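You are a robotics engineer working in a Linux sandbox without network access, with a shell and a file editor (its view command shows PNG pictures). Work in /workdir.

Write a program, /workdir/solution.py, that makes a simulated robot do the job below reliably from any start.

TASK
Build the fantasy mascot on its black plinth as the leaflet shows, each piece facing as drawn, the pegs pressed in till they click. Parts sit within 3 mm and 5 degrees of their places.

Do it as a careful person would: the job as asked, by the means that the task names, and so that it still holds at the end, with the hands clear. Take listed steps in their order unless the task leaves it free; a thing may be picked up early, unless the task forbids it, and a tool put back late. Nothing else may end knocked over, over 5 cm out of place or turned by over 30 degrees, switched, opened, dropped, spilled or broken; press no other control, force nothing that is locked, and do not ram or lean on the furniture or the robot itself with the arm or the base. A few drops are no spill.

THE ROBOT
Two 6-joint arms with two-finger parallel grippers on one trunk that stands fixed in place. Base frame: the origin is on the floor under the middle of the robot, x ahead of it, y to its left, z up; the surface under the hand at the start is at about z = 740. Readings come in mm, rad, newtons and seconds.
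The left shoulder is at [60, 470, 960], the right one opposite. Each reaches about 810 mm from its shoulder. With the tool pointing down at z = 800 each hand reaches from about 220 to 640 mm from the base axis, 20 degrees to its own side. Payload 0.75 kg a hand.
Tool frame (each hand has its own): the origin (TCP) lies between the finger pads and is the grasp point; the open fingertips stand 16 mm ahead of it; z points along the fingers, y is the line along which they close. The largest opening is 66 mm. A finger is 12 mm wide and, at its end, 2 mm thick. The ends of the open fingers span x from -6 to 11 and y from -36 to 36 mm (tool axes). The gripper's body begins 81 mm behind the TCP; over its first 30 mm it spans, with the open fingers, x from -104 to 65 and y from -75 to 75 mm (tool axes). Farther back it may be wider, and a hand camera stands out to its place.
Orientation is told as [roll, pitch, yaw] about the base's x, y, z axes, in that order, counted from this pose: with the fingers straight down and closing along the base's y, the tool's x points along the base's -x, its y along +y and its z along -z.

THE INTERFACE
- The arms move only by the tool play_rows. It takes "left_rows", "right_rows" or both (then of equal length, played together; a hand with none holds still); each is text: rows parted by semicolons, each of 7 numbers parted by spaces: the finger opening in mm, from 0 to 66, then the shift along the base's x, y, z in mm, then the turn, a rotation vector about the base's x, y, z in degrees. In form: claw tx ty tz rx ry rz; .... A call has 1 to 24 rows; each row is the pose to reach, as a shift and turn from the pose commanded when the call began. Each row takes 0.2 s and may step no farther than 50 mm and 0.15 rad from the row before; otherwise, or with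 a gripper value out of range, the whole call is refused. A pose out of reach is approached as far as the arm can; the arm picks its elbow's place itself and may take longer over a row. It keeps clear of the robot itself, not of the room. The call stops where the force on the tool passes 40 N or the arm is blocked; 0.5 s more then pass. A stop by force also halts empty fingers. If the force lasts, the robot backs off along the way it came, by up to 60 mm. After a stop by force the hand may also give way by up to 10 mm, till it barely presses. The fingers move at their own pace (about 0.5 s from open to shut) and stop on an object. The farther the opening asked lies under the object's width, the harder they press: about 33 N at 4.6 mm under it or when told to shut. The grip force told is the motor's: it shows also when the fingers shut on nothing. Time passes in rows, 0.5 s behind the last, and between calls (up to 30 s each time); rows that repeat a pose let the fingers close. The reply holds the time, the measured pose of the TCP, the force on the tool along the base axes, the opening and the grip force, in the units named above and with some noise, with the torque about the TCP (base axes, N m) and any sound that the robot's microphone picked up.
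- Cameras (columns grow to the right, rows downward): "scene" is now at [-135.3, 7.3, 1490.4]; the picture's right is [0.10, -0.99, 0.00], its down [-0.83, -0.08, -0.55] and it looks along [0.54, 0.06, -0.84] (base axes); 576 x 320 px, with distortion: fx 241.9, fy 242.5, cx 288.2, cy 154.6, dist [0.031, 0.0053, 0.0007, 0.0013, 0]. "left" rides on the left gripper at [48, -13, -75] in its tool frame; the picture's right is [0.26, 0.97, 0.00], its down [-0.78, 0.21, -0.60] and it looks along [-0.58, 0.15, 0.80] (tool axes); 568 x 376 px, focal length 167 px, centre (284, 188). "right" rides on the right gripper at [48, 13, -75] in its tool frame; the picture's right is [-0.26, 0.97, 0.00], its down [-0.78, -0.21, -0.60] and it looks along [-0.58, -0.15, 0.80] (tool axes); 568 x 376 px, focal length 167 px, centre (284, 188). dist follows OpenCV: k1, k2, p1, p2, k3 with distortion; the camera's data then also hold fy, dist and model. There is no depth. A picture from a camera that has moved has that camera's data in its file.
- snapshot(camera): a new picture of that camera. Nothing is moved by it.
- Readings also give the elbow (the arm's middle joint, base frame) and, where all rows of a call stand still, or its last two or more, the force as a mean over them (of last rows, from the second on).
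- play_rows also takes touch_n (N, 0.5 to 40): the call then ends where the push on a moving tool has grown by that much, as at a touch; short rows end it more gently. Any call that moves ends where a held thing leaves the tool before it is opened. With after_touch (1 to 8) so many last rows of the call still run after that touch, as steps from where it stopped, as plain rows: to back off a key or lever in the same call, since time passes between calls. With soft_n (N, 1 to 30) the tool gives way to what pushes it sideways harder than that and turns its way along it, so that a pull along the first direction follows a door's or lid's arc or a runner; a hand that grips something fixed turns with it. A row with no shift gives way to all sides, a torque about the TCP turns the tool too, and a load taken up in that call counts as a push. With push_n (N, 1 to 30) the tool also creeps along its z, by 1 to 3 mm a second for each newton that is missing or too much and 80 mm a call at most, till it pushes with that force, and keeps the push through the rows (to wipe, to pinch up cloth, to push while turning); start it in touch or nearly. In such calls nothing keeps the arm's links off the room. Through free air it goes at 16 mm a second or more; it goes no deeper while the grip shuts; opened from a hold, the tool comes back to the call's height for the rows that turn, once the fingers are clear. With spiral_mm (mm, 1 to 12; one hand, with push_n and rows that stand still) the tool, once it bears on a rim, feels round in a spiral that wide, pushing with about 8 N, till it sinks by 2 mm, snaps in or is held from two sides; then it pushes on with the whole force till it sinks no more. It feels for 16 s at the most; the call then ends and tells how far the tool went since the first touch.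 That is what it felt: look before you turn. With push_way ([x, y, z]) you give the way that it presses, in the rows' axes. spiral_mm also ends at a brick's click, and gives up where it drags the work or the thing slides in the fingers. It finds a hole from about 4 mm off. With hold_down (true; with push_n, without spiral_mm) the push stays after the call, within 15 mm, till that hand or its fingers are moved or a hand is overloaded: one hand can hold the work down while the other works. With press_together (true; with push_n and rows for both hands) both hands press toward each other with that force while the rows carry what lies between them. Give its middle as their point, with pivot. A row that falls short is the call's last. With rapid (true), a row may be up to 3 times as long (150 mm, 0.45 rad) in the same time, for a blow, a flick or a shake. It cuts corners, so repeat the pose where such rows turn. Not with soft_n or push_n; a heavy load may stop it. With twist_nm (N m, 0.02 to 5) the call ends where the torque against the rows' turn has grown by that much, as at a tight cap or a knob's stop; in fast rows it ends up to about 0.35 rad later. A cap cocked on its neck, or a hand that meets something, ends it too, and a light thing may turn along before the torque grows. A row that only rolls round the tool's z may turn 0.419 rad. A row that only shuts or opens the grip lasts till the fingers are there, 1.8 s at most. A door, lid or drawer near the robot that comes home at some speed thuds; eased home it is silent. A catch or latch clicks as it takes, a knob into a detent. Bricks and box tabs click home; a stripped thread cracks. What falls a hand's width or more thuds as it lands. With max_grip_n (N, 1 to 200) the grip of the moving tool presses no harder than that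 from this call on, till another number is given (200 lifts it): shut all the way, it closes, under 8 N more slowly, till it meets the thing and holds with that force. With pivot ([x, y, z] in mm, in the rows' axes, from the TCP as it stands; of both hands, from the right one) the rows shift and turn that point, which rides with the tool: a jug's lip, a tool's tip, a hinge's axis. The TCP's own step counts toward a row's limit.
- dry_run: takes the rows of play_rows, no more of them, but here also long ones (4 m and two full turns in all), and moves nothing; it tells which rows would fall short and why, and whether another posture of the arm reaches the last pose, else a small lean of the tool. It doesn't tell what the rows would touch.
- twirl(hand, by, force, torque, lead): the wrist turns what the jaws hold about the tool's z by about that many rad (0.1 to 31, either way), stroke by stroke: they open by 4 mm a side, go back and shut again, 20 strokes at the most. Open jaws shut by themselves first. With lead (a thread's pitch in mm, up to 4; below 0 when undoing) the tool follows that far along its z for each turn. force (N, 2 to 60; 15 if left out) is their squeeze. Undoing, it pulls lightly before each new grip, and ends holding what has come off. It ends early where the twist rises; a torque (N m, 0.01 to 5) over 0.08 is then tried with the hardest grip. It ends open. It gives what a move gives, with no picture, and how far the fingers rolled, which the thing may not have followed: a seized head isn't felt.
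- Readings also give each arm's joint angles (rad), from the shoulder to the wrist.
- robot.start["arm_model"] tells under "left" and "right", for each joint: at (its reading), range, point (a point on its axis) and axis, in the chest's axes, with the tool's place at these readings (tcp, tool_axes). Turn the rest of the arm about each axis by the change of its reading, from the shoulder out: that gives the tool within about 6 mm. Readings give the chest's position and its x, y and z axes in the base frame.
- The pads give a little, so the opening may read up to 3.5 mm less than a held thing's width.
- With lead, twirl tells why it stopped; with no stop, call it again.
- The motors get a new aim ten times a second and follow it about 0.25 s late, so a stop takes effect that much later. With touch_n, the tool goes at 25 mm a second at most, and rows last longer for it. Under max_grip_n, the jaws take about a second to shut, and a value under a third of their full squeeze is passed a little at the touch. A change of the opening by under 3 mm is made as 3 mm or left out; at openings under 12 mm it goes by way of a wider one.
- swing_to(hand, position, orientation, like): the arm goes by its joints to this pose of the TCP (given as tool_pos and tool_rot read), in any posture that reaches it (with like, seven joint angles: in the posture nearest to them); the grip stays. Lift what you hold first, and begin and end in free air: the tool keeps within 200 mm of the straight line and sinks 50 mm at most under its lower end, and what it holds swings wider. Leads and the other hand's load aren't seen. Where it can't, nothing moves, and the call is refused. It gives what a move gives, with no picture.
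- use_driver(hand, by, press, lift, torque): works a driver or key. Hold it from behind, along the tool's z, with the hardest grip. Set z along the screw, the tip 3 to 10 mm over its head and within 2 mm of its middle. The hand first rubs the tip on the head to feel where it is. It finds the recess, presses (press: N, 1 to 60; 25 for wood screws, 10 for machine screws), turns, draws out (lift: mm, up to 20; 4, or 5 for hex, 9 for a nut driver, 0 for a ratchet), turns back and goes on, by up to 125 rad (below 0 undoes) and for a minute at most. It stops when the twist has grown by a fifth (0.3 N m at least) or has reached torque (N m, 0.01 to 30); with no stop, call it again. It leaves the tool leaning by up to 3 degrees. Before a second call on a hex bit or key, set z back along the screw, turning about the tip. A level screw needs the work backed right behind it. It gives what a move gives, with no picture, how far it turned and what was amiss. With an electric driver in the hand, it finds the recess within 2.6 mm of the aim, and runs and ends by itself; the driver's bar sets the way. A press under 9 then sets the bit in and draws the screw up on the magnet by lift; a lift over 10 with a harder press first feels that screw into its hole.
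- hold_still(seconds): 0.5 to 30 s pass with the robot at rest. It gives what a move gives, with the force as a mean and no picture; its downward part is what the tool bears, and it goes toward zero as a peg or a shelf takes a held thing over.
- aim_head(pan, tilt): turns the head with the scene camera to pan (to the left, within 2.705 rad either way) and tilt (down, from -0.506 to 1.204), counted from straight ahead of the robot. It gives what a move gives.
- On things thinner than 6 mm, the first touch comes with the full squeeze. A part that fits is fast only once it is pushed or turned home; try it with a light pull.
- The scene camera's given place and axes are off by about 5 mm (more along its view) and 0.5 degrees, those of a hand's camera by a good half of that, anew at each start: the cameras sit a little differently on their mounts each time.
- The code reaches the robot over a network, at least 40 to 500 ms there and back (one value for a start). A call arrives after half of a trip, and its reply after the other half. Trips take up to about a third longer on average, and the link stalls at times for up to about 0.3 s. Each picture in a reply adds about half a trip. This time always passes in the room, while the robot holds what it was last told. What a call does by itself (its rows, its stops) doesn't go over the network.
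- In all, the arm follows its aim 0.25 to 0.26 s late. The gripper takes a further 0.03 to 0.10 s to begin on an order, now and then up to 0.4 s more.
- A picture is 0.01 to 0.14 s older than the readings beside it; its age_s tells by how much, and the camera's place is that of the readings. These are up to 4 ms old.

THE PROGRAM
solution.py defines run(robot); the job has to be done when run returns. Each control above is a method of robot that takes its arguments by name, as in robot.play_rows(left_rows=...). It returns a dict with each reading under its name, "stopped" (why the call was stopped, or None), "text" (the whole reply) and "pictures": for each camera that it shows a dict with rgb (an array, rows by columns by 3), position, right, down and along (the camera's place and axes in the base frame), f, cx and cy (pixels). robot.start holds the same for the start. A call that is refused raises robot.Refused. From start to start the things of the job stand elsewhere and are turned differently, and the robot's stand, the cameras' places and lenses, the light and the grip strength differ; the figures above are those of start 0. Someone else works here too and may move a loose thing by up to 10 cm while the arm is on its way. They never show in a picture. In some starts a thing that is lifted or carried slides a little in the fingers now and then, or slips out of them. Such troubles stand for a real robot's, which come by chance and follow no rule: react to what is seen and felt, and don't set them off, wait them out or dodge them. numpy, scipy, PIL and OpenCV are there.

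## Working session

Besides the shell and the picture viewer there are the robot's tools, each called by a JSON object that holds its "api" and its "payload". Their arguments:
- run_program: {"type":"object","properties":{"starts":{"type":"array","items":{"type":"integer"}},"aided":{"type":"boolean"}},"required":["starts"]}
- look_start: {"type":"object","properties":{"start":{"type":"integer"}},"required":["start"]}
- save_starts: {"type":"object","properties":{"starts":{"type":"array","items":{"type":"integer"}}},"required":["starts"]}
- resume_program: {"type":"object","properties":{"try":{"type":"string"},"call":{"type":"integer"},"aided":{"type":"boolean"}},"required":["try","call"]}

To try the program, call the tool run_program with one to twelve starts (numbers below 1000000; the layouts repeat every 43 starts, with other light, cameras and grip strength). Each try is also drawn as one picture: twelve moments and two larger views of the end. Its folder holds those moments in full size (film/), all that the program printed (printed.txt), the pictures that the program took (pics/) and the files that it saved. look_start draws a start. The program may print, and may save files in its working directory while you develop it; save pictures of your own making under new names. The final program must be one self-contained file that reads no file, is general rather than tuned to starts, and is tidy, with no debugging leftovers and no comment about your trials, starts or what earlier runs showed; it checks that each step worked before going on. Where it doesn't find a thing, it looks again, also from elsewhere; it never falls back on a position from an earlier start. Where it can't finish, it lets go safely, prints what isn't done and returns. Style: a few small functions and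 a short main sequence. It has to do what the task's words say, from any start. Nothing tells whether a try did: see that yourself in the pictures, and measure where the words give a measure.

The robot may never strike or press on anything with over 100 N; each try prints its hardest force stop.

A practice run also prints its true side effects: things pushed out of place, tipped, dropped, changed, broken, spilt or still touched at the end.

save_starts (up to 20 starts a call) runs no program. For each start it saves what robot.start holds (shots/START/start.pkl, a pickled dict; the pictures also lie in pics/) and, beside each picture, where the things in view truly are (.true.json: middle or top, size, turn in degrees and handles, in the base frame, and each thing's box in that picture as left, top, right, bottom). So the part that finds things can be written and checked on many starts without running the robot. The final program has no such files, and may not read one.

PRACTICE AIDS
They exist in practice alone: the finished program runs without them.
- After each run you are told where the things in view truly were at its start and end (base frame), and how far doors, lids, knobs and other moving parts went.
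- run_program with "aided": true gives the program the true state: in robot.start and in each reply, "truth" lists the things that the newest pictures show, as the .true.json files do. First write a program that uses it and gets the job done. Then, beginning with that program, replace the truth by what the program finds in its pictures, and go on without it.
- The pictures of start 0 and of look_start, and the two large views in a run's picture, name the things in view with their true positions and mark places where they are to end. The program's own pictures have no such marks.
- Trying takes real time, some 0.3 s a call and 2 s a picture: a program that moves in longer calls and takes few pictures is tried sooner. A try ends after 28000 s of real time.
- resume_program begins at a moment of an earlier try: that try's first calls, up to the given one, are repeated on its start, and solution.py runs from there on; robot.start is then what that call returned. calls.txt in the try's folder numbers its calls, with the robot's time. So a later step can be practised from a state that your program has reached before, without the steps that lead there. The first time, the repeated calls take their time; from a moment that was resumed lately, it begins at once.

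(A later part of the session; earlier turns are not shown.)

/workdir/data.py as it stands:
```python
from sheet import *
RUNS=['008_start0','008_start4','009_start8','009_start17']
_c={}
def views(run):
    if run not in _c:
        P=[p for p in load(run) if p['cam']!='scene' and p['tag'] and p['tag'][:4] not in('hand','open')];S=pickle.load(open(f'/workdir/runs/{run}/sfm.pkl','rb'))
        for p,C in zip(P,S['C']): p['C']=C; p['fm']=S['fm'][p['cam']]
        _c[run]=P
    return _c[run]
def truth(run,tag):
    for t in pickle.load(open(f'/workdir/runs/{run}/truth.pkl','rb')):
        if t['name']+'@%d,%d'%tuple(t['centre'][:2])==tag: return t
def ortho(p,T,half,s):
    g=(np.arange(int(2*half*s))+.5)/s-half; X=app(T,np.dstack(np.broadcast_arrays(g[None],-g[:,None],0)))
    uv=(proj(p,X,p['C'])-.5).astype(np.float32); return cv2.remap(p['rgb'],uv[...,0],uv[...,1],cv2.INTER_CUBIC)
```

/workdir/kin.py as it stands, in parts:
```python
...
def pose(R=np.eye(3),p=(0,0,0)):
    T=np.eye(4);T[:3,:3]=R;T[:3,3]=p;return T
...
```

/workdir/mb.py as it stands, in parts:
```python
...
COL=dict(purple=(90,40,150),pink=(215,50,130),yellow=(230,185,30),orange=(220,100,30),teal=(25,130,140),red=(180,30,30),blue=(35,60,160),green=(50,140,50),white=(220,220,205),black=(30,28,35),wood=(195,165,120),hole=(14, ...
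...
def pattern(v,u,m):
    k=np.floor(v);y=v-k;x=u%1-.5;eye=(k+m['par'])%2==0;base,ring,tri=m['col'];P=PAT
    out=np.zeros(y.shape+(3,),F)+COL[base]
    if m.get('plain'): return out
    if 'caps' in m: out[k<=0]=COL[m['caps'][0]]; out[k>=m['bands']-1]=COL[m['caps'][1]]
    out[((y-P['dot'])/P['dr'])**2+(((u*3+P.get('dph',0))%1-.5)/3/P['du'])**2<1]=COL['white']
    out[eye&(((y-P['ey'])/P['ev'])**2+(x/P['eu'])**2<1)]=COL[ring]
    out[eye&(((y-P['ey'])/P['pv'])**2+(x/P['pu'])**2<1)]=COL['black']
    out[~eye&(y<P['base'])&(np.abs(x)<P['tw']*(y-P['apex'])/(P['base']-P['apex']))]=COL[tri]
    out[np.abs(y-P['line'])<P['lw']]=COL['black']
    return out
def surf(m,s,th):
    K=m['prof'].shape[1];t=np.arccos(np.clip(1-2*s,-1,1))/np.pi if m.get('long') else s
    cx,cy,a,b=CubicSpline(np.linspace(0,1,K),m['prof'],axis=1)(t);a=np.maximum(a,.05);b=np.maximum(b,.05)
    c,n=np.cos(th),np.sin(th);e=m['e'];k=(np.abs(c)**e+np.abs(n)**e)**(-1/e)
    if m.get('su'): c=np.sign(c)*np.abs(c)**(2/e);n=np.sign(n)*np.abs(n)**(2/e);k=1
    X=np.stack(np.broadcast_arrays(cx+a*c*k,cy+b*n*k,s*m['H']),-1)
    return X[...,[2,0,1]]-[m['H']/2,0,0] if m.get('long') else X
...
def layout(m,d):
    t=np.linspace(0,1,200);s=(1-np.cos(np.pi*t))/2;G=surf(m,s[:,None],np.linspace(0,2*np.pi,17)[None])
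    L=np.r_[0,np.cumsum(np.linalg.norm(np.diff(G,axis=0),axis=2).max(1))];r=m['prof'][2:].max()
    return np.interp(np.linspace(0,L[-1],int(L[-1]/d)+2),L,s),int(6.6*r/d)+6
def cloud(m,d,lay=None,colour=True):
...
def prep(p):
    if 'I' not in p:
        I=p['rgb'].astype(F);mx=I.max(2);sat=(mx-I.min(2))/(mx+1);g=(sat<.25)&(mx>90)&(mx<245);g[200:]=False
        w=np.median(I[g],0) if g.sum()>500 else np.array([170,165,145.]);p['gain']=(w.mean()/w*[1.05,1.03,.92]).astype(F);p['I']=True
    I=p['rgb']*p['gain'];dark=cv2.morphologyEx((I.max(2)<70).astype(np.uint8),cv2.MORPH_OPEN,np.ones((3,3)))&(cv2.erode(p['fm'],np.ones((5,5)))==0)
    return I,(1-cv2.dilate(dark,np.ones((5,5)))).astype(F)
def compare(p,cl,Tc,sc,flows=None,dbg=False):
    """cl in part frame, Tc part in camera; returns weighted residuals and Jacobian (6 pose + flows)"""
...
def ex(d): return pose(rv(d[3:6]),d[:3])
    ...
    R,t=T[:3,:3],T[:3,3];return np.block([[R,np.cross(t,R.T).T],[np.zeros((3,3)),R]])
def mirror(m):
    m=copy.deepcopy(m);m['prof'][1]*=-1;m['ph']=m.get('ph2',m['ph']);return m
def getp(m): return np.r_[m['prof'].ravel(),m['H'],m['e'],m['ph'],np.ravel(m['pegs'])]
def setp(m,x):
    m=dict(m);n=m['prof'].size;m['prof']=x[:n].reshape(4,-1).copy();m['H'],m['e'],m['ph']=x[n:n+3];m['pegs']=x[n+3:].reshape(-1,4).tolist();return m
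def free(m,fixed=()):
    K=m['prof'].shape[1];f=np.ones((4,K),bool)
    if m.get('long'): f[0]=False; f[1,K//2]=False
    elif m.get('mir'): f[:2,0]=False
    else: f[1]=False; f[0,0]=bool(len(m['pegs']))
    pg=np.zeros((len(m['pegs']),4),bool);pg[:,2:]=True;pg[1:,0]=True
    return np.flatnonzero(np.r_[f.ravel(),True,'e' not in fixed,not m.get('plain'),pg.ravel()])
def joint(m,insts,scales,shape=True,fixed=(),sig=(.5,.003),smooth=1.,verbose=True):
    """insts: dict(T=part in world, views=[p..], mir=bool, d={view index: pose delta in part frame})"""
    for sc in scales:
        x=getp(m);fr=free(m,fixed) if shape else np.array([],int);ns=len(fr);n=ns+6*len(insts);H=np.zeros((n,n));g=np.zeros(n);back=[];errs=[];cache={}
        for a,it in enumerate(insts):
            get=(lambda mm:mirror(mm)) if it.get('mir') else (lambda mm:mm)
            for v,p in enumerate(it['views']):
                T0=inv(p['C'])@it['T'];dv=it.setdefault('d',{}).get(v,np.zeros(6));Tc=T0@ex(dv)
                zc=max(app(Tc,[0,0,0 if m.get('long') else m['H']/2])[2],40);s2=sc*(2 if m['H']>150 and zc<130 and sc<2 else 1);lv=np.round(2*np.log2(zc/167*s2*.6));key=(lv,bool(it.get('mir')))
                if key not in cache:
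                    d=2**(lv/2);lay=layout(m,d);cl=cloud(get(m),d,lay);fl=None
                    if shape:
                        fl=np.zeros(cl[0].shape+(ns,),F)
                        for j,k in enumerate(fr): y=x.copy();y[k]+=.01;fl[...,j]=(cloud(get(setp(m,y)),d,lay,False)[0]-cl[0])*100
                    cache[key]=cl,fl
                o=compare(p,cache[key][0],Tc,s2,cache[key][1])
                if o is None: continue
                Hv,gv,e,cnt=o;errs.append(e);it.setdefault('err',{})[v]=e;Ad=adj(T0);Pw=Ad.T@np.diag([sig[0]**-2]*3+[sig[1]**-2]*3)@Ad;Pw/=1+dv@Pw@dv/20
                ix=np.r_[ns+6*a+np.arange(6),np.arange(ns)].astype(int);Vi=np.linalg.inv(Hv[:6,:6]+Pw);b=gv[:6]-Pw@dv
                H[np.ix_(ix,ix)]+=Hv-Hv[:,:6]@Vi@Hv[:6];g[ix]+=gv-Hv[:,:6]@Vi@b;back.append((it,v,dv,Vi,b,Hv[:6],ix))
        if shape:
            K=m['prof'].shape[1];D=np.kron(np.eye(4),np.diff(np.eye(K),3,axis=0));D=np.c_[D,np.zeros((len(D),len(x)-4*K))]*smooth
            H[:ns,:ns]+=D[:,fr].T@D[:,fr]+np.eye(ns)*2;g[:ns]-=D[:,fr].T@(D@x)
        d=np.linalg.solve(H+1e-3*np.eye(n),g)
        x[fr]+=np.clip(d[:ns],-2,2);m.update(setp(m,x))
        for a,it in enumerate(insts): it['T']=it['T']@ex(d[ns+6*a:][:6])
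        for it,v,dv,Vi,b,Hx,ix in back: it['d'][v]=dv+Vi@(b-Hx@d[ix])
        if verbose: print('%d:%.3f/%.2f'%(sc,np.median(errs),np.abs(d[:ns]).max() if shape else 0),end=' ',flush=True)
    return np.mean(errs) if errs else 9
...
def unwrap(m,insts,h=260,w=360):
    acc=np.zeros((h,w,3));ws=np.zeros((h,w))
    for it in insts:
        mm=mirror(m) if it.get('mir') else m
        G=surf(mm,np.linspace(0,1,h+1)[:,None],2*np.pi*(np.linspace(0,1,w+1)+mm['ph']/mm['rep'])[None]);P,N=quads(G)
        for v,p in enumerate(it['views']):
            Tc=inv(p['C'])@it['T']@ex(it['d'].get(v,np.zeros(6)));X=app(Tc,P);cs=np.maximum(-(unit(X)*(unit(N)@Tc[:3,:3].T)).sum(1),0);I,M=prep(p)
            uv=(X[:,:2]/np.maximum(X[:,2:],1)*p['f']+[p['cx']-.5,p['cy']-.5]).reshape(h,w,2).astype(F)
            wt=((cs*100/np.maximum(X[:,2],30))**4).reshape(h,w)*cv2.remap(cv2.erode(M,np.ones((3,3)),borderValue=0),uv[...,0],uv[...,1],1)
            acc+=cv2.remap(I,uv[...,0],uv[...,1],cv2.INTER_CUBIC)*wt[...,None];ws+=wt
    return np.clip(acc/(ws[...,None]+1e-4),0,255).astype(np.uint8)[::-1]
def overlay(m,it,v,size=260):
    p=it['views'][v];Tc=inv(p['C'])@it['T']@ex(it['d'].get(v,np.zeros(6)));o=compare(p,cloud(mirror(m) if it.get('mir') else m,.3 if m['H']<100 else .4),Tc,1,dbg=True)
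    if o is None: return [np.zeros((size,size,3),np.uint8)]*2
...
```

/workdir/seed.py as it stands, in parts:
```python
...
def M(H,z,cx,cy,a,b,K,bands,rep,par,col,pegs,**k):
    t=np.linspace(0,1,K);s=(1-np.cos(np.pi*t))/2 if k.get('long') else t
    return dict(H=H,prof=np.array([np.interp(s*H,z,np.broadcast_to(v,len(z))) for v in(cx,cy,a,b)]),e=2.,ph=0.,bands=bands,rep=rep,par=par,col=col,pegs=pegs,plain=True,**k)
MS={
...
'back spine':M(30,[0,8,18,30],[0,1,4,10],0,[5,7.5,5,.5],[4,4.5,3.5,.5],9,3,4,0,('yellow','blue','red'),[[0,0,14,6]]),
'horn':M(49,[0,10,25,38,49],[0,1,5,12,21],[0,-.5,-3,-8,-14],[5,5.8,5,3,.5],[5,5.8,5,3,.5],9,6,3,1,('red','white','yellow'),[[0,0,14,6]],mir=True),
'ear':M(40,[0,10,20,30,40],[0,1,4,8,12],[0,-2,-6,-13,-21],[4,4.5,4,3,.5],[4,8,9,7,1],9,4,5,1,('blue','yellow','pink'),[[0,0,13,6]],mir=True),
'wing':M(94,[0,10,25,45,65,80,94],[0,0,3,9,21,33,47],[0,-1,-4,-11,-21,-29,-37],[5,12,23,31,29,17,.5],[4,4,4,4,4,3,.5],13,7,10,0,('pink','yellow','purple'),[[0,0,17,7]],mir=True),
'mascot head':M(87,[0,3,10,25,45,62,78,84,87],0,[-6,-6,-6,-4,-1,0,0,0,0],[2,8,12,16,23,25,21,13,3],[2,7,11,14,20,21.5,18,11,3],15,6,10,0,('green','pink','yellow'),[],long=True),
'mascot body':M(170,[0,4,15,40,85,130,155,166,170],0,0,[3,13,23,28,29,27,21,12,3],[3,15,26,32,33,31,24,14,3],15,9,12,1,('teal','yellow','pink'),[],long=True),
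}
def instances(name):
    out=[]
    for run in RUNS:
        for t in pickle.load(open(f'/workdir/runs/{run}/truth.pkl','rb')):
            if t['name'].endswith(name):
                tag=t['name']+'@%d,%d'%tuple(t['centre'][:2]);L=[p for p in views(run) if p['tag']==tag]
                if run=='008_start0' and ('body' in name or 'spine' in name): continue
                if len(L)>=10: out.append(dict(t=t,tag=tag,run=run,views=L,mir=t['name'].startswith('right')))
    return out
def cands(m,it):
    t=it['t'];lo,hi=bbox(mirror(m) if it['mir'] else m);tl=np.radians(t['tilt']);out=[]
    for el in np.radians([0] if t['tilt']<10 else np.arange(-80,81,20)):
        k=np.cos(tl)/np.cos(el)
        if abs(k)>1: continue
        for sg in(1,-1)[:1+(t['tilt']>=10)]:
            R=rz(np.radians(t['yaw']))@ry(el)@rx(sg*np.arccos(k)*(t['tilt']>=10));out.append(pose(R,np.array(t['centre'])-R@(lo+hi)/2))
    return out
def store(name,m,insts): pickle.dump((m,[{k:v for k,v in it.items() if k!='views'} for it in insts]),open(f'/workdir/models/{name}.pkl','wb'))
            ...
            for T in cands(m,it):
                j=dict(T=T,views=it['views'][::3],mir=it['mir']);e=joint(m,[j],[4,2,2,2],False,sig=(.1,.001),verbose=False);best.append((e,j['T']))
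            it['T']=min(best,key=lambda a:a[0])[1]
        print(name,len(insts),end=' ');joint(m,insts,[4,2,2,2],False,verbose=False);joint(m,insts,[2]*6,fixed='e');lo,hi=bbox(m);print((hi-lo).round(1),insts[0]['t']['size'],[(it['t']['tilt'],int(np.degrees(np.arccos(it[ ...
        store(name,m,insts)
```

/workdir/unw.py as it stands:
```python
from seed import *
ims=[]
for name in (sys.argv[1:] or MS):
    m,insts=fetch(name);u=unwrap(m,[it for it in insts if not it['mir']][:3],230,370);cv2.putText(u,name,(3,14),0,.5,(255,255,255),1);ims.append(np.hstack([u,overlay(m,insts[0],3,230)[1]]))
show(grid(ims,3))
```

View /workdir/v/a.png

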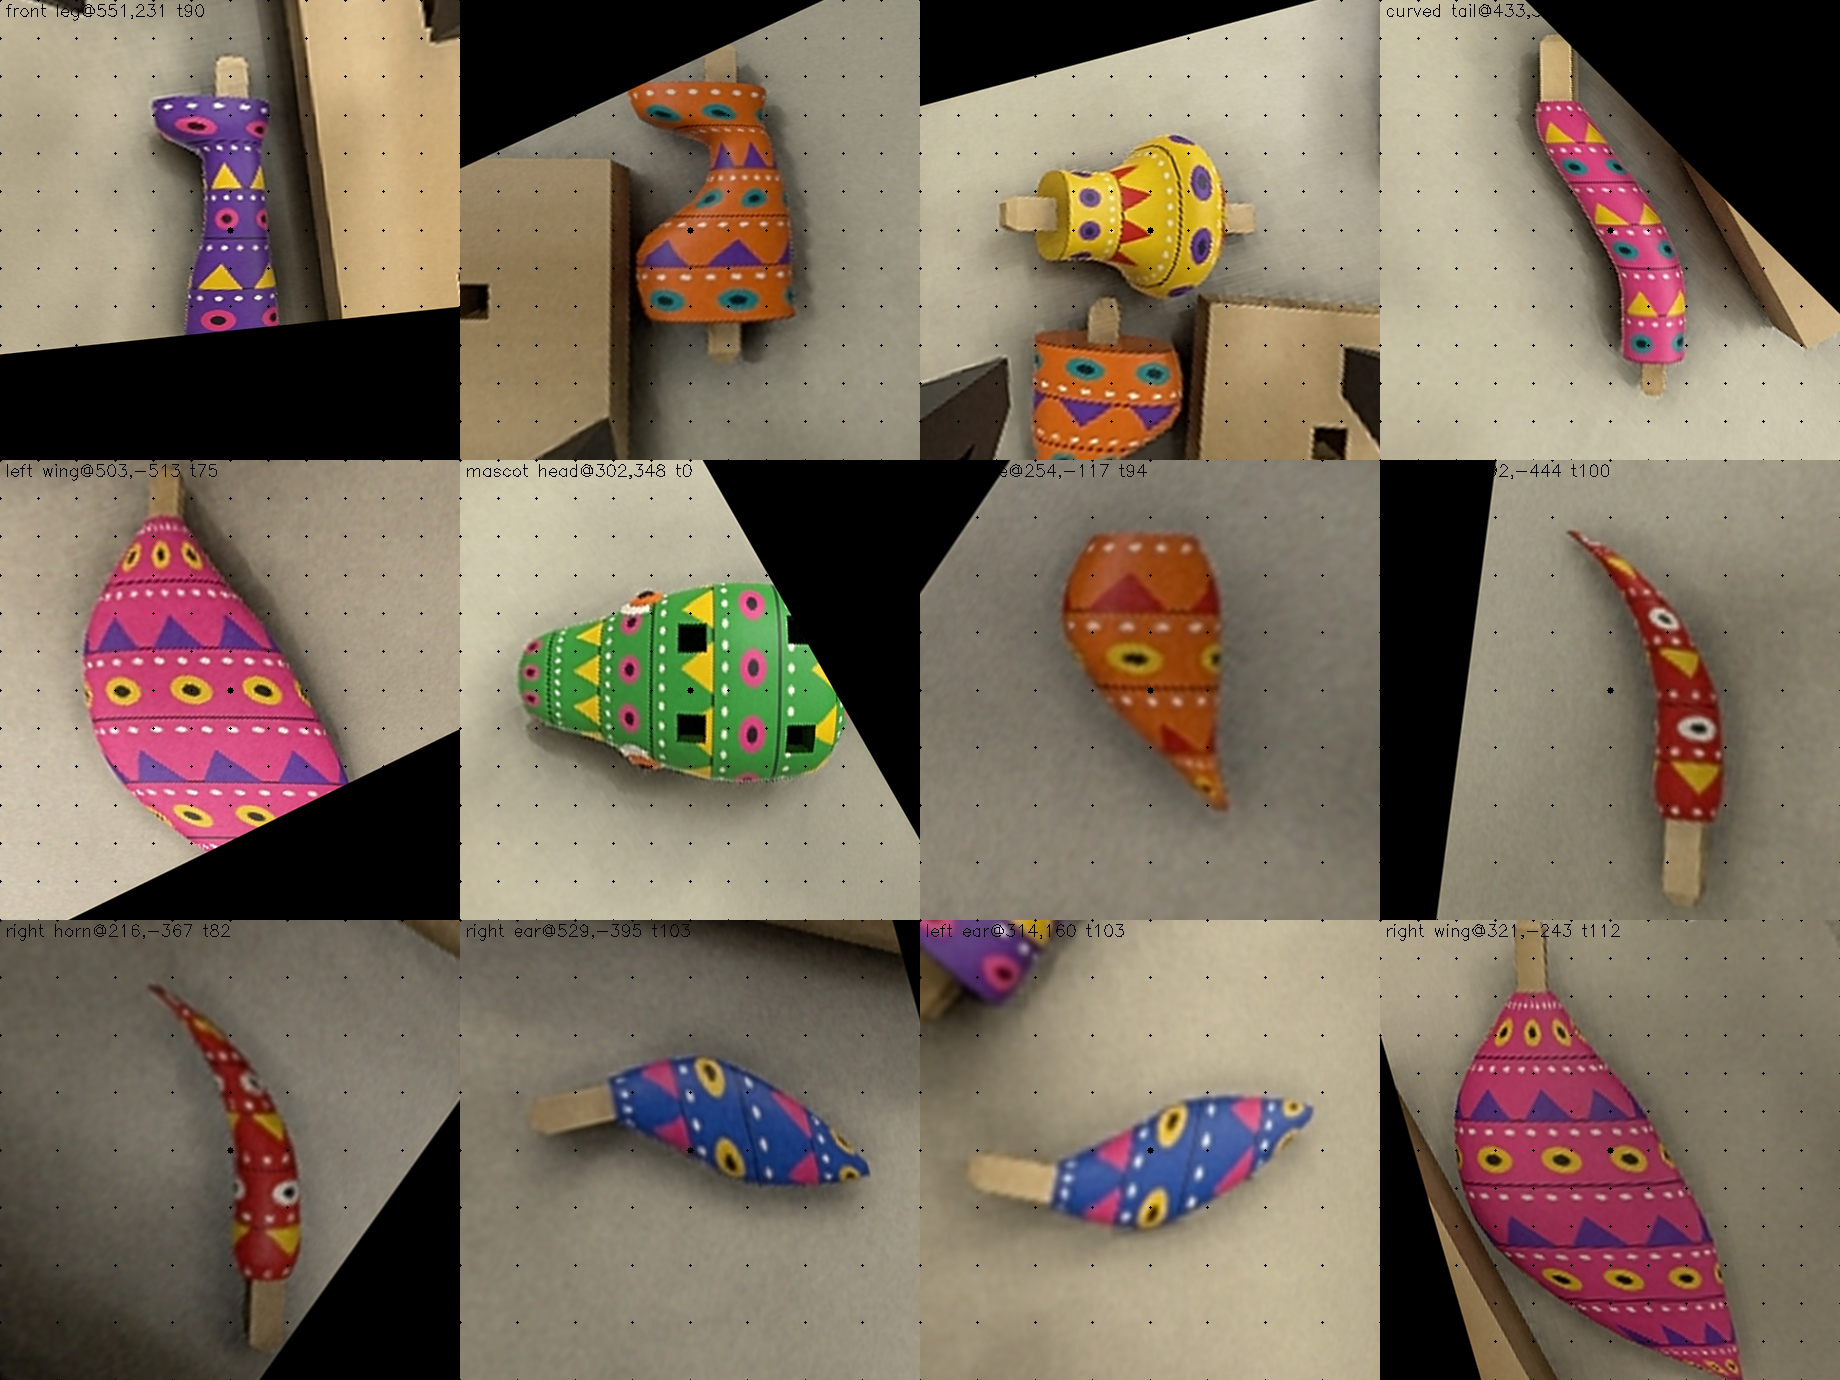

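```bash
cd /workdir; python3 - <<'E'
s=open('mb.py').read()
s=s.replace("        d=np.linalg.solve(H+1e-3*np.eye(n),g)\n","""        if shape and 't' in insts[0]:
            lay=layout(m,1.2);lay=(lay[0],48);sz=lambda y:np.ptp(np.vstack([cloud(dict(setp(m,y),ph=-1/96*m['rep']),1.2,lay,False)[0],surf(setp(m,y),np.array([[0.],[1.]]),np.arange(4)[None]*np.pi/2).reshape(-1,3)]),axis=0)
            s0=sz(x);Js=np.array([(sz(x+.01*np.eye(len(x))[k])-s0)*100 for k in fr]).T;ws=m.get('ws',1)/.25**2
            H[:ns,:ns]+=Js.T@Js*ws;g[:ns]+=Js.T@(insts[0]['t']['size']-s0)*ws
        for a,it in enumerate(insts):
            if 't' in it:
                t=it['t']
                def ang(T):
                    dy=(np.degrees(np.arctan2(T[1,0],T[0,0]))-t['yaw']+180)%360-180
                    return np.r_[dy*np.hypot(T[0,0],T[1,0])*.7,np.degrees(T[2,:2]) if t['tilt']<3 else [np.degrees(np.arccos(T[2,2]))-t['tilt'],0]]*3
                r0=ang(it['T']);Ja=np.array([(ang(it['T']@ex(e*1e-3))-r0)*1e3 for e in np.eye(6)]).T;k=slice(ns+6*a,ns+6*a+6);H[k,k]+=Ja.T@Ja;g[k]-=Ja.T@r0
        d=np.linalg.solve(H+1e-3*np.eye(n),g)
""").replace("astype(np.uint8)[::-1]","astype(np.uint8)[::-1].copy()")
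open('mb.py','w').write(s)
s=open('seed.py').read()
s=s.replace("mir=it['mir']);e=","mir=it['mir'],t=it['t']);e=").replace("joint(m,insts,[2]*6,fixed='e')","joint(m,insts,[2]*3,fixed='e')")
open('seed.py','w').write(s)
E
sed -i "s/if not it\['mir'\]\]\[:3\]/if not it['mir']][:1]/" unw.py
export OMP_NUM_THREADS=1 OPENBLAS_NUM_THREADS=1; time (python3 seed.py 0 > /tmp/s4.txt 2>&1 & python3 seed.py 1 > /tmp/s0.txt 2>&1; wait); cat /tmp/s4.txt /tmp/s0.txt; python3 unw.py
```

```text
front leg 5 2:0.449/1.40 2:0.444/0.77 2:0.441/0.57 [32.2 17.6 82.1] [32.0, 18.0, 82.0] [(90, 89), (90, 89), (90, 90), (90, 89), (90, 90)]
ruffed neck 3 2:0.362/1.26 2:0.358/0.86 2:0.354/0.67 [38.2 41.6 67.4] [38.0, 42.0, 68.0] [(59, 58), (59, 58), (59, 58)]
tail flame 2 2:0.247/1.21 2:0.240/0.36 2:0.238/0.31 [31.  16.1 48.1] [31.0, 16.0, 48.0] [(94, 94), (94, 93)]
horn 5 2:0.433/2.18 2:0.396/1.77 2:0.376/1.43 [26.5 21.5 62.3] [27.0, 20.0, 63.0] [(100, 98), (82, 82), (100, 100), (100, 98), (82, 82)]
wing 5 2:0.329/1.22 2:0.326/0.96 2:0.325/0.61 [ 74.   40.9 111.2] [75.0, 41.0, 111.0] [(89, 89), (75, 75), (75, 74), (75, 73), (112, 111)]
mascot body 1 2:0.714/1.80 2:0.711/1.16 2:0.711/0.94 [168.6  57.5  66.1] [170.0, 58.0, 66.0] [(0, 1)]
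big hind leg 5 2:0.451/1.25 2:0.448/0.73 2:0.445/0.64 [43.2 20.1 82.1] [43.0, 20.0, 82.0] [(89, 89), (89, 88), (89, 88), (89, 88), (89, 89)]
curved tail 3 2:0.412/0.87 2:0.410/0.69 2:0.408/0.61 [37.9 17.6 92.1] [38.0, 18.0, 92.0] [(93, 93), (65, 64), (93, 92)]
back spine 2 2:0.238/1.06 2:0.234/0.59 2:0.237/0.82 [18.1  9.1 43.8] [18.0, 9.0, 44.0] [(1, 0), (1, 0)]
ear 4 2:0.459/1.62 2:0.438/1.40 2:0.418/1.32 [15.8 27.  52.7] [16.0, 27.0, 53.0] [(103, 103), (103, 102), (103, 103), (103, 103)]
mascot head 2 2:0.566/1.64 2:0.564/0.58 2:0.564/0.45 [86.5 49.7 43.1] [87.0, 50.0, 43.0] [(0, 0), (0, 0)]
real	2m11.683s
user	3m32.785s
sys	0m2.392s
```

View /workdir/v/a.png

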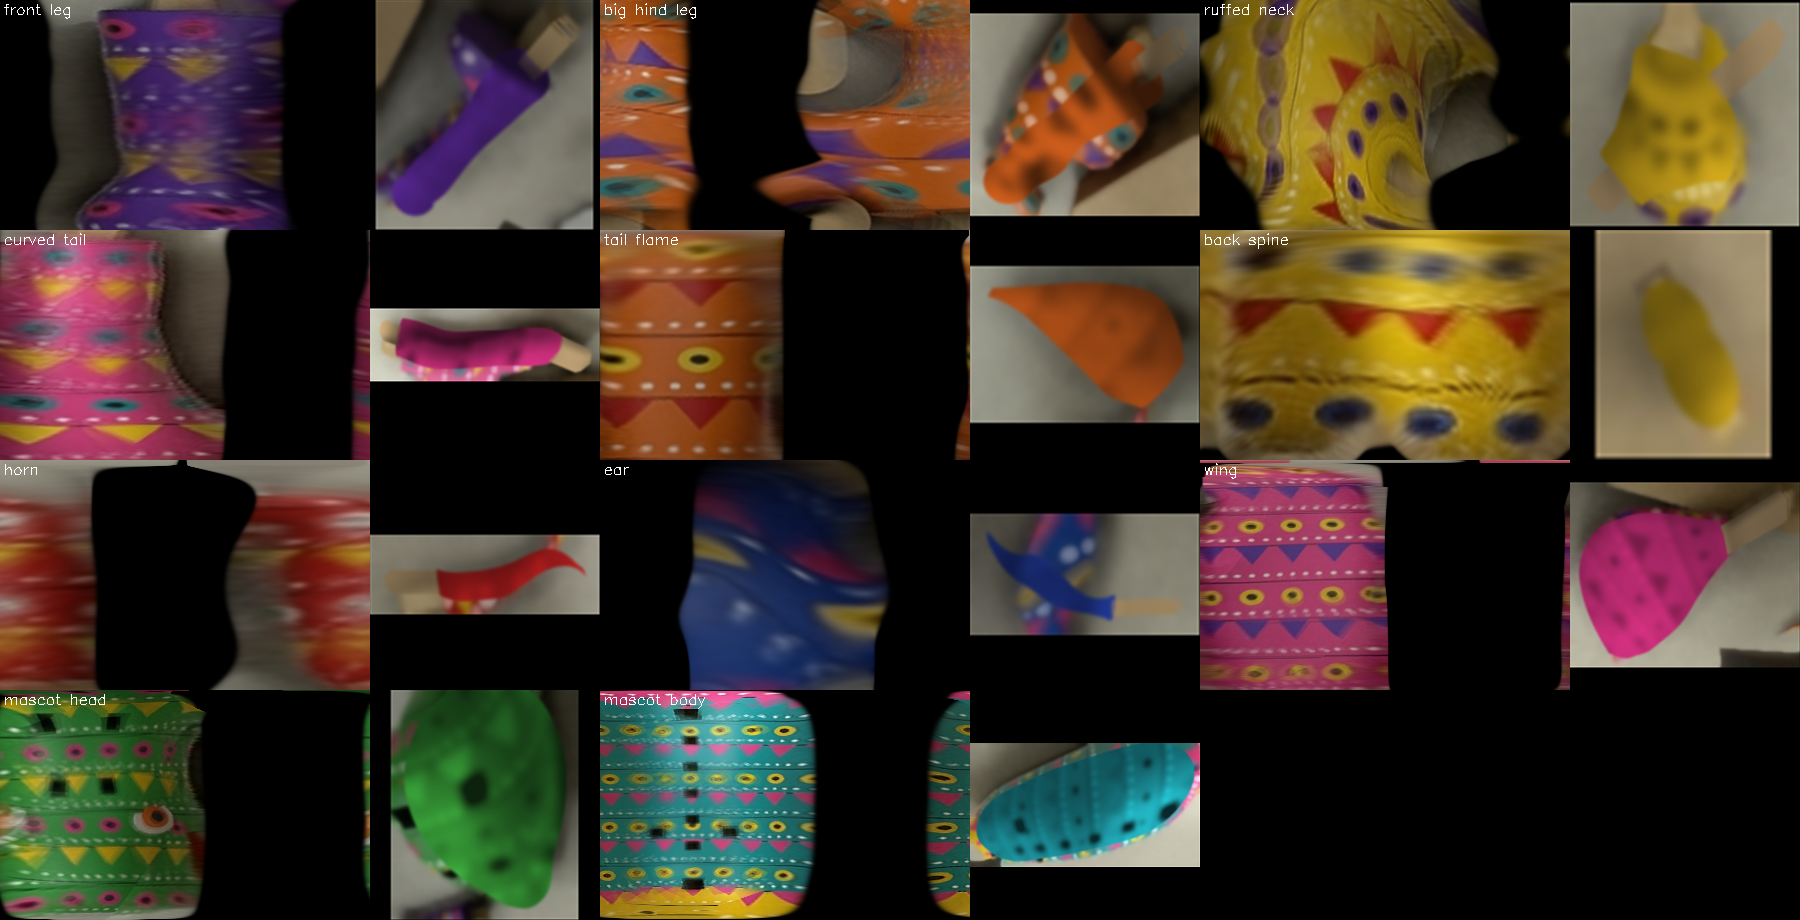

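```bash
cd /workdir; python3 - <<'E'
s=open('mb.py').read()
s=s.replace("def surf(m,s,th):\n","def surf(m,s,th):\n    s=s+np.interp(s,np.linspace(0,1,m['bands']+1),np.r_[0,m['wv'],0])/m['H']\n")
s=s.replace("m['H'],m['e'],m['ph'],np.ravel(m['pegs'])]","m['H'],m['e'],m['ph'],np.ravel(m['pegs']),m['wv']]")
s=s.replace("m['pegs']=x[n+3:].reshape(-1,4).tolist();return m","k=len(m['wv']);m['pegs']=x[n+3:-k].reshape(-1,4).tolist();m['wv']=x[-k:].copy();return m")
s=s.replace("not m.get('plain'),pg.ravel()])","not m.get('plain'),pg.ravel()&('pegs' not in fixed),np.full(len(m['wv']),'wv' not in fixed)])")
s=s.replace("def mirror(m):","""def satmask(p):
    if 'sm' not in p: I,M=prep(p);mx=I.max(2);p['sm']=((mx-I.min(2))/(mx+15)>.5).astype(np.uint8)
    return p['sm']
def iou(p,cl,Tc):
    X=app(Tc,cl[0][(cl[2]!=COL['wood']).any(1)]);uv=(X[:,:2]/np.maximum(X[:,2:],5)*p['f']+[p['cx'],p['cy']]).astype(int);g=(uv>=0).all(1)&(uv<[568,376]).all(1);A=np.zeros((376,568),np.uint8);A[uv[g,1],uv[g,0]]=1
    A=cv2.morphologyEx(A,cv2.MORPH_CLOSE,np.ones((3,3)));S=satmask(p)&cv2.dilate(A,np.ones((31,31)));return (A&S).sum()/((A|S).sum()+1)
def mirror(m):""")
open('mb.py','w').write(s)
s=open('seed.py').read()
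s=s.replace("plain=True,**k","wv=np.zeros(bands-1),**k")
a=s.index("    for el in");b=s.index("    return out\ndef store")
s=s[:a]+"""    for roll in np.radians([0] if t['tilt']<10 else np.arange(0,360,5)):
        R=ry(tl*(t['tilt']>=10))@rz(roll);R=rz(np.radians(t['yaw'])-np.arctan2(R[1,0],R[0,0]))@R;out.append(pose(R,np.array(t['centre'])-R@(lo+hi)/2))
"""+s[b:]
s=s[:s.index("        for it in insts:\n            best")]+"""        for it in insts:
            cl=cloud(mirror(m) if it['mir'] else m,.7);Ts=cands(m,it);sc=[np.mean([iou(p,cl,inv(p['C'])@T) for p in it['views'][::2]]) for T in Ts];it['T']=Ts[int(np.argmax(sc))];print(it['t']['name'],int(np.argmax(sc))*5,round(max(sc),2),it['T'][2,:3].round(2),end='; ')
        for mir in(False,True):
            L=[it for it in insts if it['mir']==mir];es=[]
            if not L: continue
            for ph in np.arange(8)/8:
                cl=cloud(dict(mirror(m) if mir else m,ph=ph),.8);o=[compare(p,cl,inv(p['C'])@it['T'],2) for it in L for p in it['views'][::2]];es.append(np.mean([a[2] for a in o if a]))
            print('\\n   phase',np.round(es,3),end='');m['ph2' if mir else 'ph']=np.argmin(es)/8
        print();store(name,m,insts)
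"""
s=s.replace("15,9,12,1,('teal','yellow','pink'),[],long=True","15,9,12,1,('teal','yellow','pink'),[],long=True,caps=('yellow','pink')")
open('seed.py','w').write(s)
E
export OMP_NUM_THREADS=1 OPENBLAS_NUM_THREADS=1; time (python3 seed.py 0 > /tmp/s4.txt 2>&1 & python3 seed.py 1 > /tmp/s0.txt 2>&1; wait); cat /tmp/s4.txt /tmp/s0.txt
```

```text
front leg 355 0.42 [-1.   -0.09  0.  ]; front leg 100 0.48 [0.17 0.98 0.  ]; front leg 5 0.39 [-1.    0.09  0.  ]; front leg 40 0.43 [-0.77  0.64  0.  ]; front leg 140 0.4 [0.77 0.64 0.  ]; 
   phase [0.439 0.414 0.406 0.416 0.434 0.456 0.466 0.459]
ruffed neck 330 0.56 [-0.74 -0.43  0.52]; ruffed neck 185 0.64 [ 0.85 -0.07  0.52]; ruffed neck 185 0.57 [ 0.85 -0.07  0.52]; 
   phase [0.446 0.446 0.451 0.457 0.46  0.459 0.453 0.449]
tail flame 55 0.53 [-0.57  0.82 -0.07]; tail flame 80 0.83 [-0.17  0.98 -0.07]; 
   phase [0.303 0.298 0.307 0.314 0.315 0.316 0.314 0.31 ]
left horn 5 0.15 [-0.98  0.09 -0.17]; right horn 150 0.2 [0.86 0.5  0.14]; left horn 355 0.23 [-0.98 -0.09 -0.17]; left horn 10 0.17 [-0.97  0.17 -0.17]; right horn 340 0.22 [-0.93 -0.34  0.14]; 
   phase [0.523 0.526 0.531 0.535 0.535 0.532 0.527 0.523]
   phase [0.452 0.453 0.455 0.456 0.456 0.454 0.452 0.452]
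left wing 105 0.66 [0.26 0.97 0.02]; left wing 100 0.71 [0.17 0.95 0.26]; left wing 95 0.65 [0.08 0.96 0.26]; left wing 90 0.79 [-0.    0.97  0.26]; right wing 75 0.65 [-0.24  0.9  -0.37]; 
   phase [0.411 0.409 0.407 0.408 0.411 0.414 0.415 0.414]
   phase [0.401 0.4   0.4   0.399 0.399 0.399 0.399 0.4  ]
mascot body 0 0.62 [0. 0. 1.]; 
   phase [0.756 0.723 0.689 0.672 0.687 0.72  0.753 0.769]
big hind leg 95 0.43 [0.09 1.   0.02]; big hind leg 15 0.56 [-0.97  0.26  0.02]; big hind leg 105 0.62 [0.26 0.97 0.02]; big hind leg 90 0.61 [-0.    1.    0.02]; big hind leg 80 0.57 [-0.17  0.98  0.02]; 
   phase [0.551 0.544 0.535 0.532 0.536 0.543 0.552 0.555]
curved tail 65 0.54 [-0.42  0.91 -0.05]; curved tail 350 0.5 [-0.89 -0.16  0.42]; curved tail 90 0.48 [-0.    1.   -0.05]; 
   phase [0.445 0.442 0.438 0.437 0.439 0.444 0.447 0.447]
back spine 0 0.59 [0. 0. 1.]; back spine 0 0.61 [0. 0. 1.]; 
   phase [0.269 0.271 0.278 0.286 0.29  0.289 0.283 0.275]
right ear 185 0.48 [ 0.97 -0.08 -0.22]; left ear 15 0.47 [-0.94  0.25 -0.22]; right ear 185 0.4 [ 0.97 -0.08 -0.22]; left ear 10 0.39 [-0.96  0.17 -0.22]; 
   phase [0.444 0.439 0.424 0.409 0.402 0.408 0.423 0.437]
   phase [0.48  0.482 0.481 0.48  0.477 0.474 0.474 0.477]
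mascot head 0 0.46 [0. 0. 1.]; mascot head 0 0.53 [0. 0. 1.]; 
   phase [0.615 0.595 0.577 0.554 0.562 0.587 0.603 0.62 ]
real	0m51.505s
user	1m16.817s
sys	0m0.896s
```

```bash
cd /workdir; python3 - <<'E'
s=open('mb.py').read()
s=s.replace("return (A&S).sum()/((A|S).sum()+1)","""a,b=cv2.moments(A,True),cv2.moments(S,True)
    return (A&S).sum()/((A|S).sum()+1),(np.array([b['m10'],b['m01']])/b['m00']-np.array([a['m10'],a['m01']])/a['m00'] if a['m00']*b['m00'] else np.zeros(2)),X.mean(0)
def centred(V,cl,T):
    for k in range(3):
        o=[iou(p,cl,inv(p['C'])@T) for p in V];A=np.vstack([np.c_[np.eye(2),-x[:2]/x[2]]*167/x[2]@p['C'][:3,:3].T for p,(_,d,x) in zip(V,o)])
        if k<2: T=pose(T[:3,:3],T[:3,3]+np.linalg.solve(A.T@A+.05*np.eye(3),A.T@np.concatenate([a[1] for a in o])))
    return np.mean([a[0] for a in o]),T""")
open('mb.py','w').write(s)
s=open('seed.py').read()
s=s.replace("[0,1,5,12,21],[0,-.5,-3,-8,-14]","[0,-1,-5,-12,-21],[0,-.5,-3,-8,-14]").replace("np.arange(0,360,5)","np.arange(0,360,10)").replace("argmax(sc))*5","argmax(sc))*10")
s=s.replace("sc=[np.mean([iou(p,cl,inv(p['C'])@T) for p in it['views'][::2]]) for T in Ts]","sc,Ts=zip(*[centred(it['views'][::2],cl,T) for T in Ts])")
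s=s.replace("'wing':M","'ear2':M(40,[0,10,20,30,40],[0,-1,-4,-8,-12],[0,-2,-6,-13,-21],[4,4.5,4,3,.5],[4,8,9,7,1],9,4,5,1,('blue','yellow','pink'),[[0,0,13,6]],mir=True),\n'wing':M").replace("endswith(name)","endswith(name.strip('2'))")
open('seed.py','w').write(s)
E
export OMP_NUM_THREADS=1 OPENBLAS_NUM_THREADS=1; time (python3 seed.py 0 > /tmp/s4.txt 2>&1 & python3 seed.py 1 > /tmp/s0.txt 2>&1; wait); cat /tmp/s4.txt /tmp/s0.txt | sed 's/0\.\([0-9]\)/.\1/g'
```

```text
front leg 170 .53 [.98 .17 0.  ]; front leg 60 .58 [-.5   .87  0.  ]; front leg 50 .38 [-.64  .77  0.  ]; front leg 100 .44 [.17 .98 0.  ]; front leg 130 .34 [.64 .77 0.  ]; 
   phase [.397 .414 .43  .44  .439 .427 .411 .397]
ruffed neck 180 .75 [.86 0.   .52]; ruffed neck 180 .68 [.86 0.   .52]; ruffed neck 180 .58 [.86 0.   .52]; 
   phase [.384 .373 .386 .413 .438 .448 .436 .41 ]
tail flame 90 .81 [-0.    1.   -.07]; tail flame 90 .91 [-0.    1.   -.07]; 
   phase [.278 .285 .289 .294 .293 .288 .282 .275]
left horn 240 .66 [ .49 -.85 -.17]; right horn 330 .74 [-.86 -.5   .14]; left horn 220 .67 [ .75 -.63 -.17]; left horn 240 .65 [ .49 -.85 -.17]; right horn 290 .61 [-.34 -.93  .14]; 
   phase [.302 .307 .327 .35  .364 .36  .341 .317]
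   phase [.323 .324 .323 .318 .313 .312 .314 .319]
right ear 340 .5 [-.92 -.33 -.22]; left ear 20 .47 [-.92  .33 -.22]; right ear 340 .51 [-.92 -.33 -.22]; left ear 180 .42 [ .97  0.   -.22]; 
   phase [.375 .381 .39  .394 .394 .388 .382 .376]
   phase [.438 .437 .435 .429 .426 .429 .434 .437]
mascot head 0 .54 [0. 0. 1.]; mascot head 0 .53 [0. 0. 1.]; 
   phase [.613 .614 .597 .567 .546 .543 .562 .592]
big hind leg 80 .65 [-.17  .98  .02]; big hind leg 90 .76 [-0.    1.    .02]; big hind leg 70 .58 [-.34  .94  .02]; big hind leg 80 .63 [-.17  .98  .02]; big hind leg 90 .65 [-0.    1.    .02]; 
   phase [.577 .568 .543 .516 .499 .51  .54  .567]
curved tail 90 .63 [-0.    1.   -.05]; curved tail 350 .45 [-.89 -.16  .42]; curved tail 120 .5 [ .5   .86 -.05]; 
   phase [.424 .429 .438 .447 .45  .446 .437 .427]
back spine 0 .74 [0. 0. 1.]; back spine 0 .7 [0. 0. 1.]; 
   phase [.254 .264 .281 .295 .301 .294 .278 .261]
right ear 180 .5 [ .97  0.   -.22]; left ear 20 .49 [-.92  .33 -.22]; right ear 340 .5 [-.92 -.33 -.22]; left ear 10 .41 [-.96  .17 -.22]; 
   phase [.417 .415 .411 .408 .408 .411 .414 .416]
   phase [.409 .406 .413 .424 .435 .438 .433 .42 ]
left wing 100 .76 [.17 .98 .02]; left wing 90 .72 [-0.    .97  .26]; left wing 100 .76 [.17 .95 .26]; left wing 90 .78 [-0.    .97  .26]; right wing 80 .76 [-.16  .91 -.37]; 
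   phase [.412 .414 .416 .42  .421 .42  .417 .412]
   phase [.349 .351 .354 .359 .362 .361 .357 .351]
mascot body 0 .61 [0. 0. 1.]; 
   phase [.796 .795 .79  .781 .776 .778 .783 .79 ]
real	1m23.753s
user	2m14.351s
sys	0m0.968s
```

```bash
cd /workdir; python3 - <<'E'
s=open('mb.py').read()
s=s.replace("((mx-I.min(2))/(mx+15)>.5)","((mx-I.min(2))/(mx+5)>.5)|((I[...,2]-I[...,1])/(mx+5)>.1)|((I[...,1]-I[...,0])/(mx+5)>.2);p['sm']=cv2.morphologyEx((p['sm']&(mx>45)).astype(np.uint8),cv2.MORPH_CLOSE,np.ones((5,5)))")
open('mb.py','w').write(s)
s=open('seed.py').read()
s=s.replace("        print();store(name,m,insts)","        joint(m,insts,[2,2,2,2],False,sig=(.2,.001),verbose=False);joint(m,insts,[2,2],fixed=('e','wv','pegs'),sig=(.2,.001));print();store(name,m,insts)")
s=s.replace("Ts=cands(m,it);","Ts=cands(m,it);Ts=Ts[9::18] if 'leg' in name else Ts;")
open('seed.py','w').write(s)
E
export OMP_NUM_THREADS=1 OPENBLAS_NUM_THREADS=1; time (python3 seed.py 0 > /tmp/s4.txt 2>&1 & python3 seed.py 1 > /tmp/s0.txt 2>&1; wait); cat /tmp/s4.txt /tmp/s0.txt | sed 's/0\.\([0-9]\)/.\1/g; s/\[[^]]*\];/;/g' | sed 's/phase.*\]//' | tr '\n' ' '; python3 unw.py
```

```text
front leg 0 .78 ; front leg 0 .82 ; front leg 0 .79 ; front leg 0 .75 ; front leg 0 .68 ;     2:.277/1.67 2:.248/.96  ruffed neck 180 .81 ; ruffed neck 180 .8 ; ruffed neck 180 .62 ;     2:.344/1.45 2:.305/1.40  tail flame 90 .83 ; tail flame 90 .94 ;     2:.223/1.47 2:.195/.69  left horn 240 .74 ; right horn 330 .8 ; left horn 220 .79 ; left horn 240 .72 ; right horn 290 .68 ;         2:.256/1.41 2:.226/.75  right ear 340 .74 ; left ear 20 .76 ; right ear 340 .76 ; left ear 20 .74 ;         2:.400/.80 2:.398/1.11  mascot head 0 .88 ; mascot head 0 .89 ;     2:.430/2.88 2:.374/2.60  big hind leg 0 .77 ; big hind leg 0 .88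 ; big hind leg 0 .69 ; big hind leg 0 .76 ; big hind leg 0 .83 ;     2:.436/1.39 2:.389/1.05  curved tail 80 .73 ; curved tail 350 .55 ; curved tail 120 .66 ;     2:.396/1.10 2:.373/.59  back spine 0 .8 ; back spine 0 .75 ;     2:.193/1.66 2:.175/.92  right ear 180 .72 ; left ear 180 .73 ; right ear 180 .75 ; left ear 180 .73 ;         2:.316/1.84 2:.283/1.63  left wing 100 .91 ; left wing 100 .93 ; left wing 100 .88 ; left wing 90 .88 ; right wing 80 .85 ;         2:.371/1.74 2:.354/1.53  mascot body 0 .88 ;     2:.536/2.35 2:.514/1.41  
real	1m46.888s
user	2m56.719s
sys	0m1.310s
```

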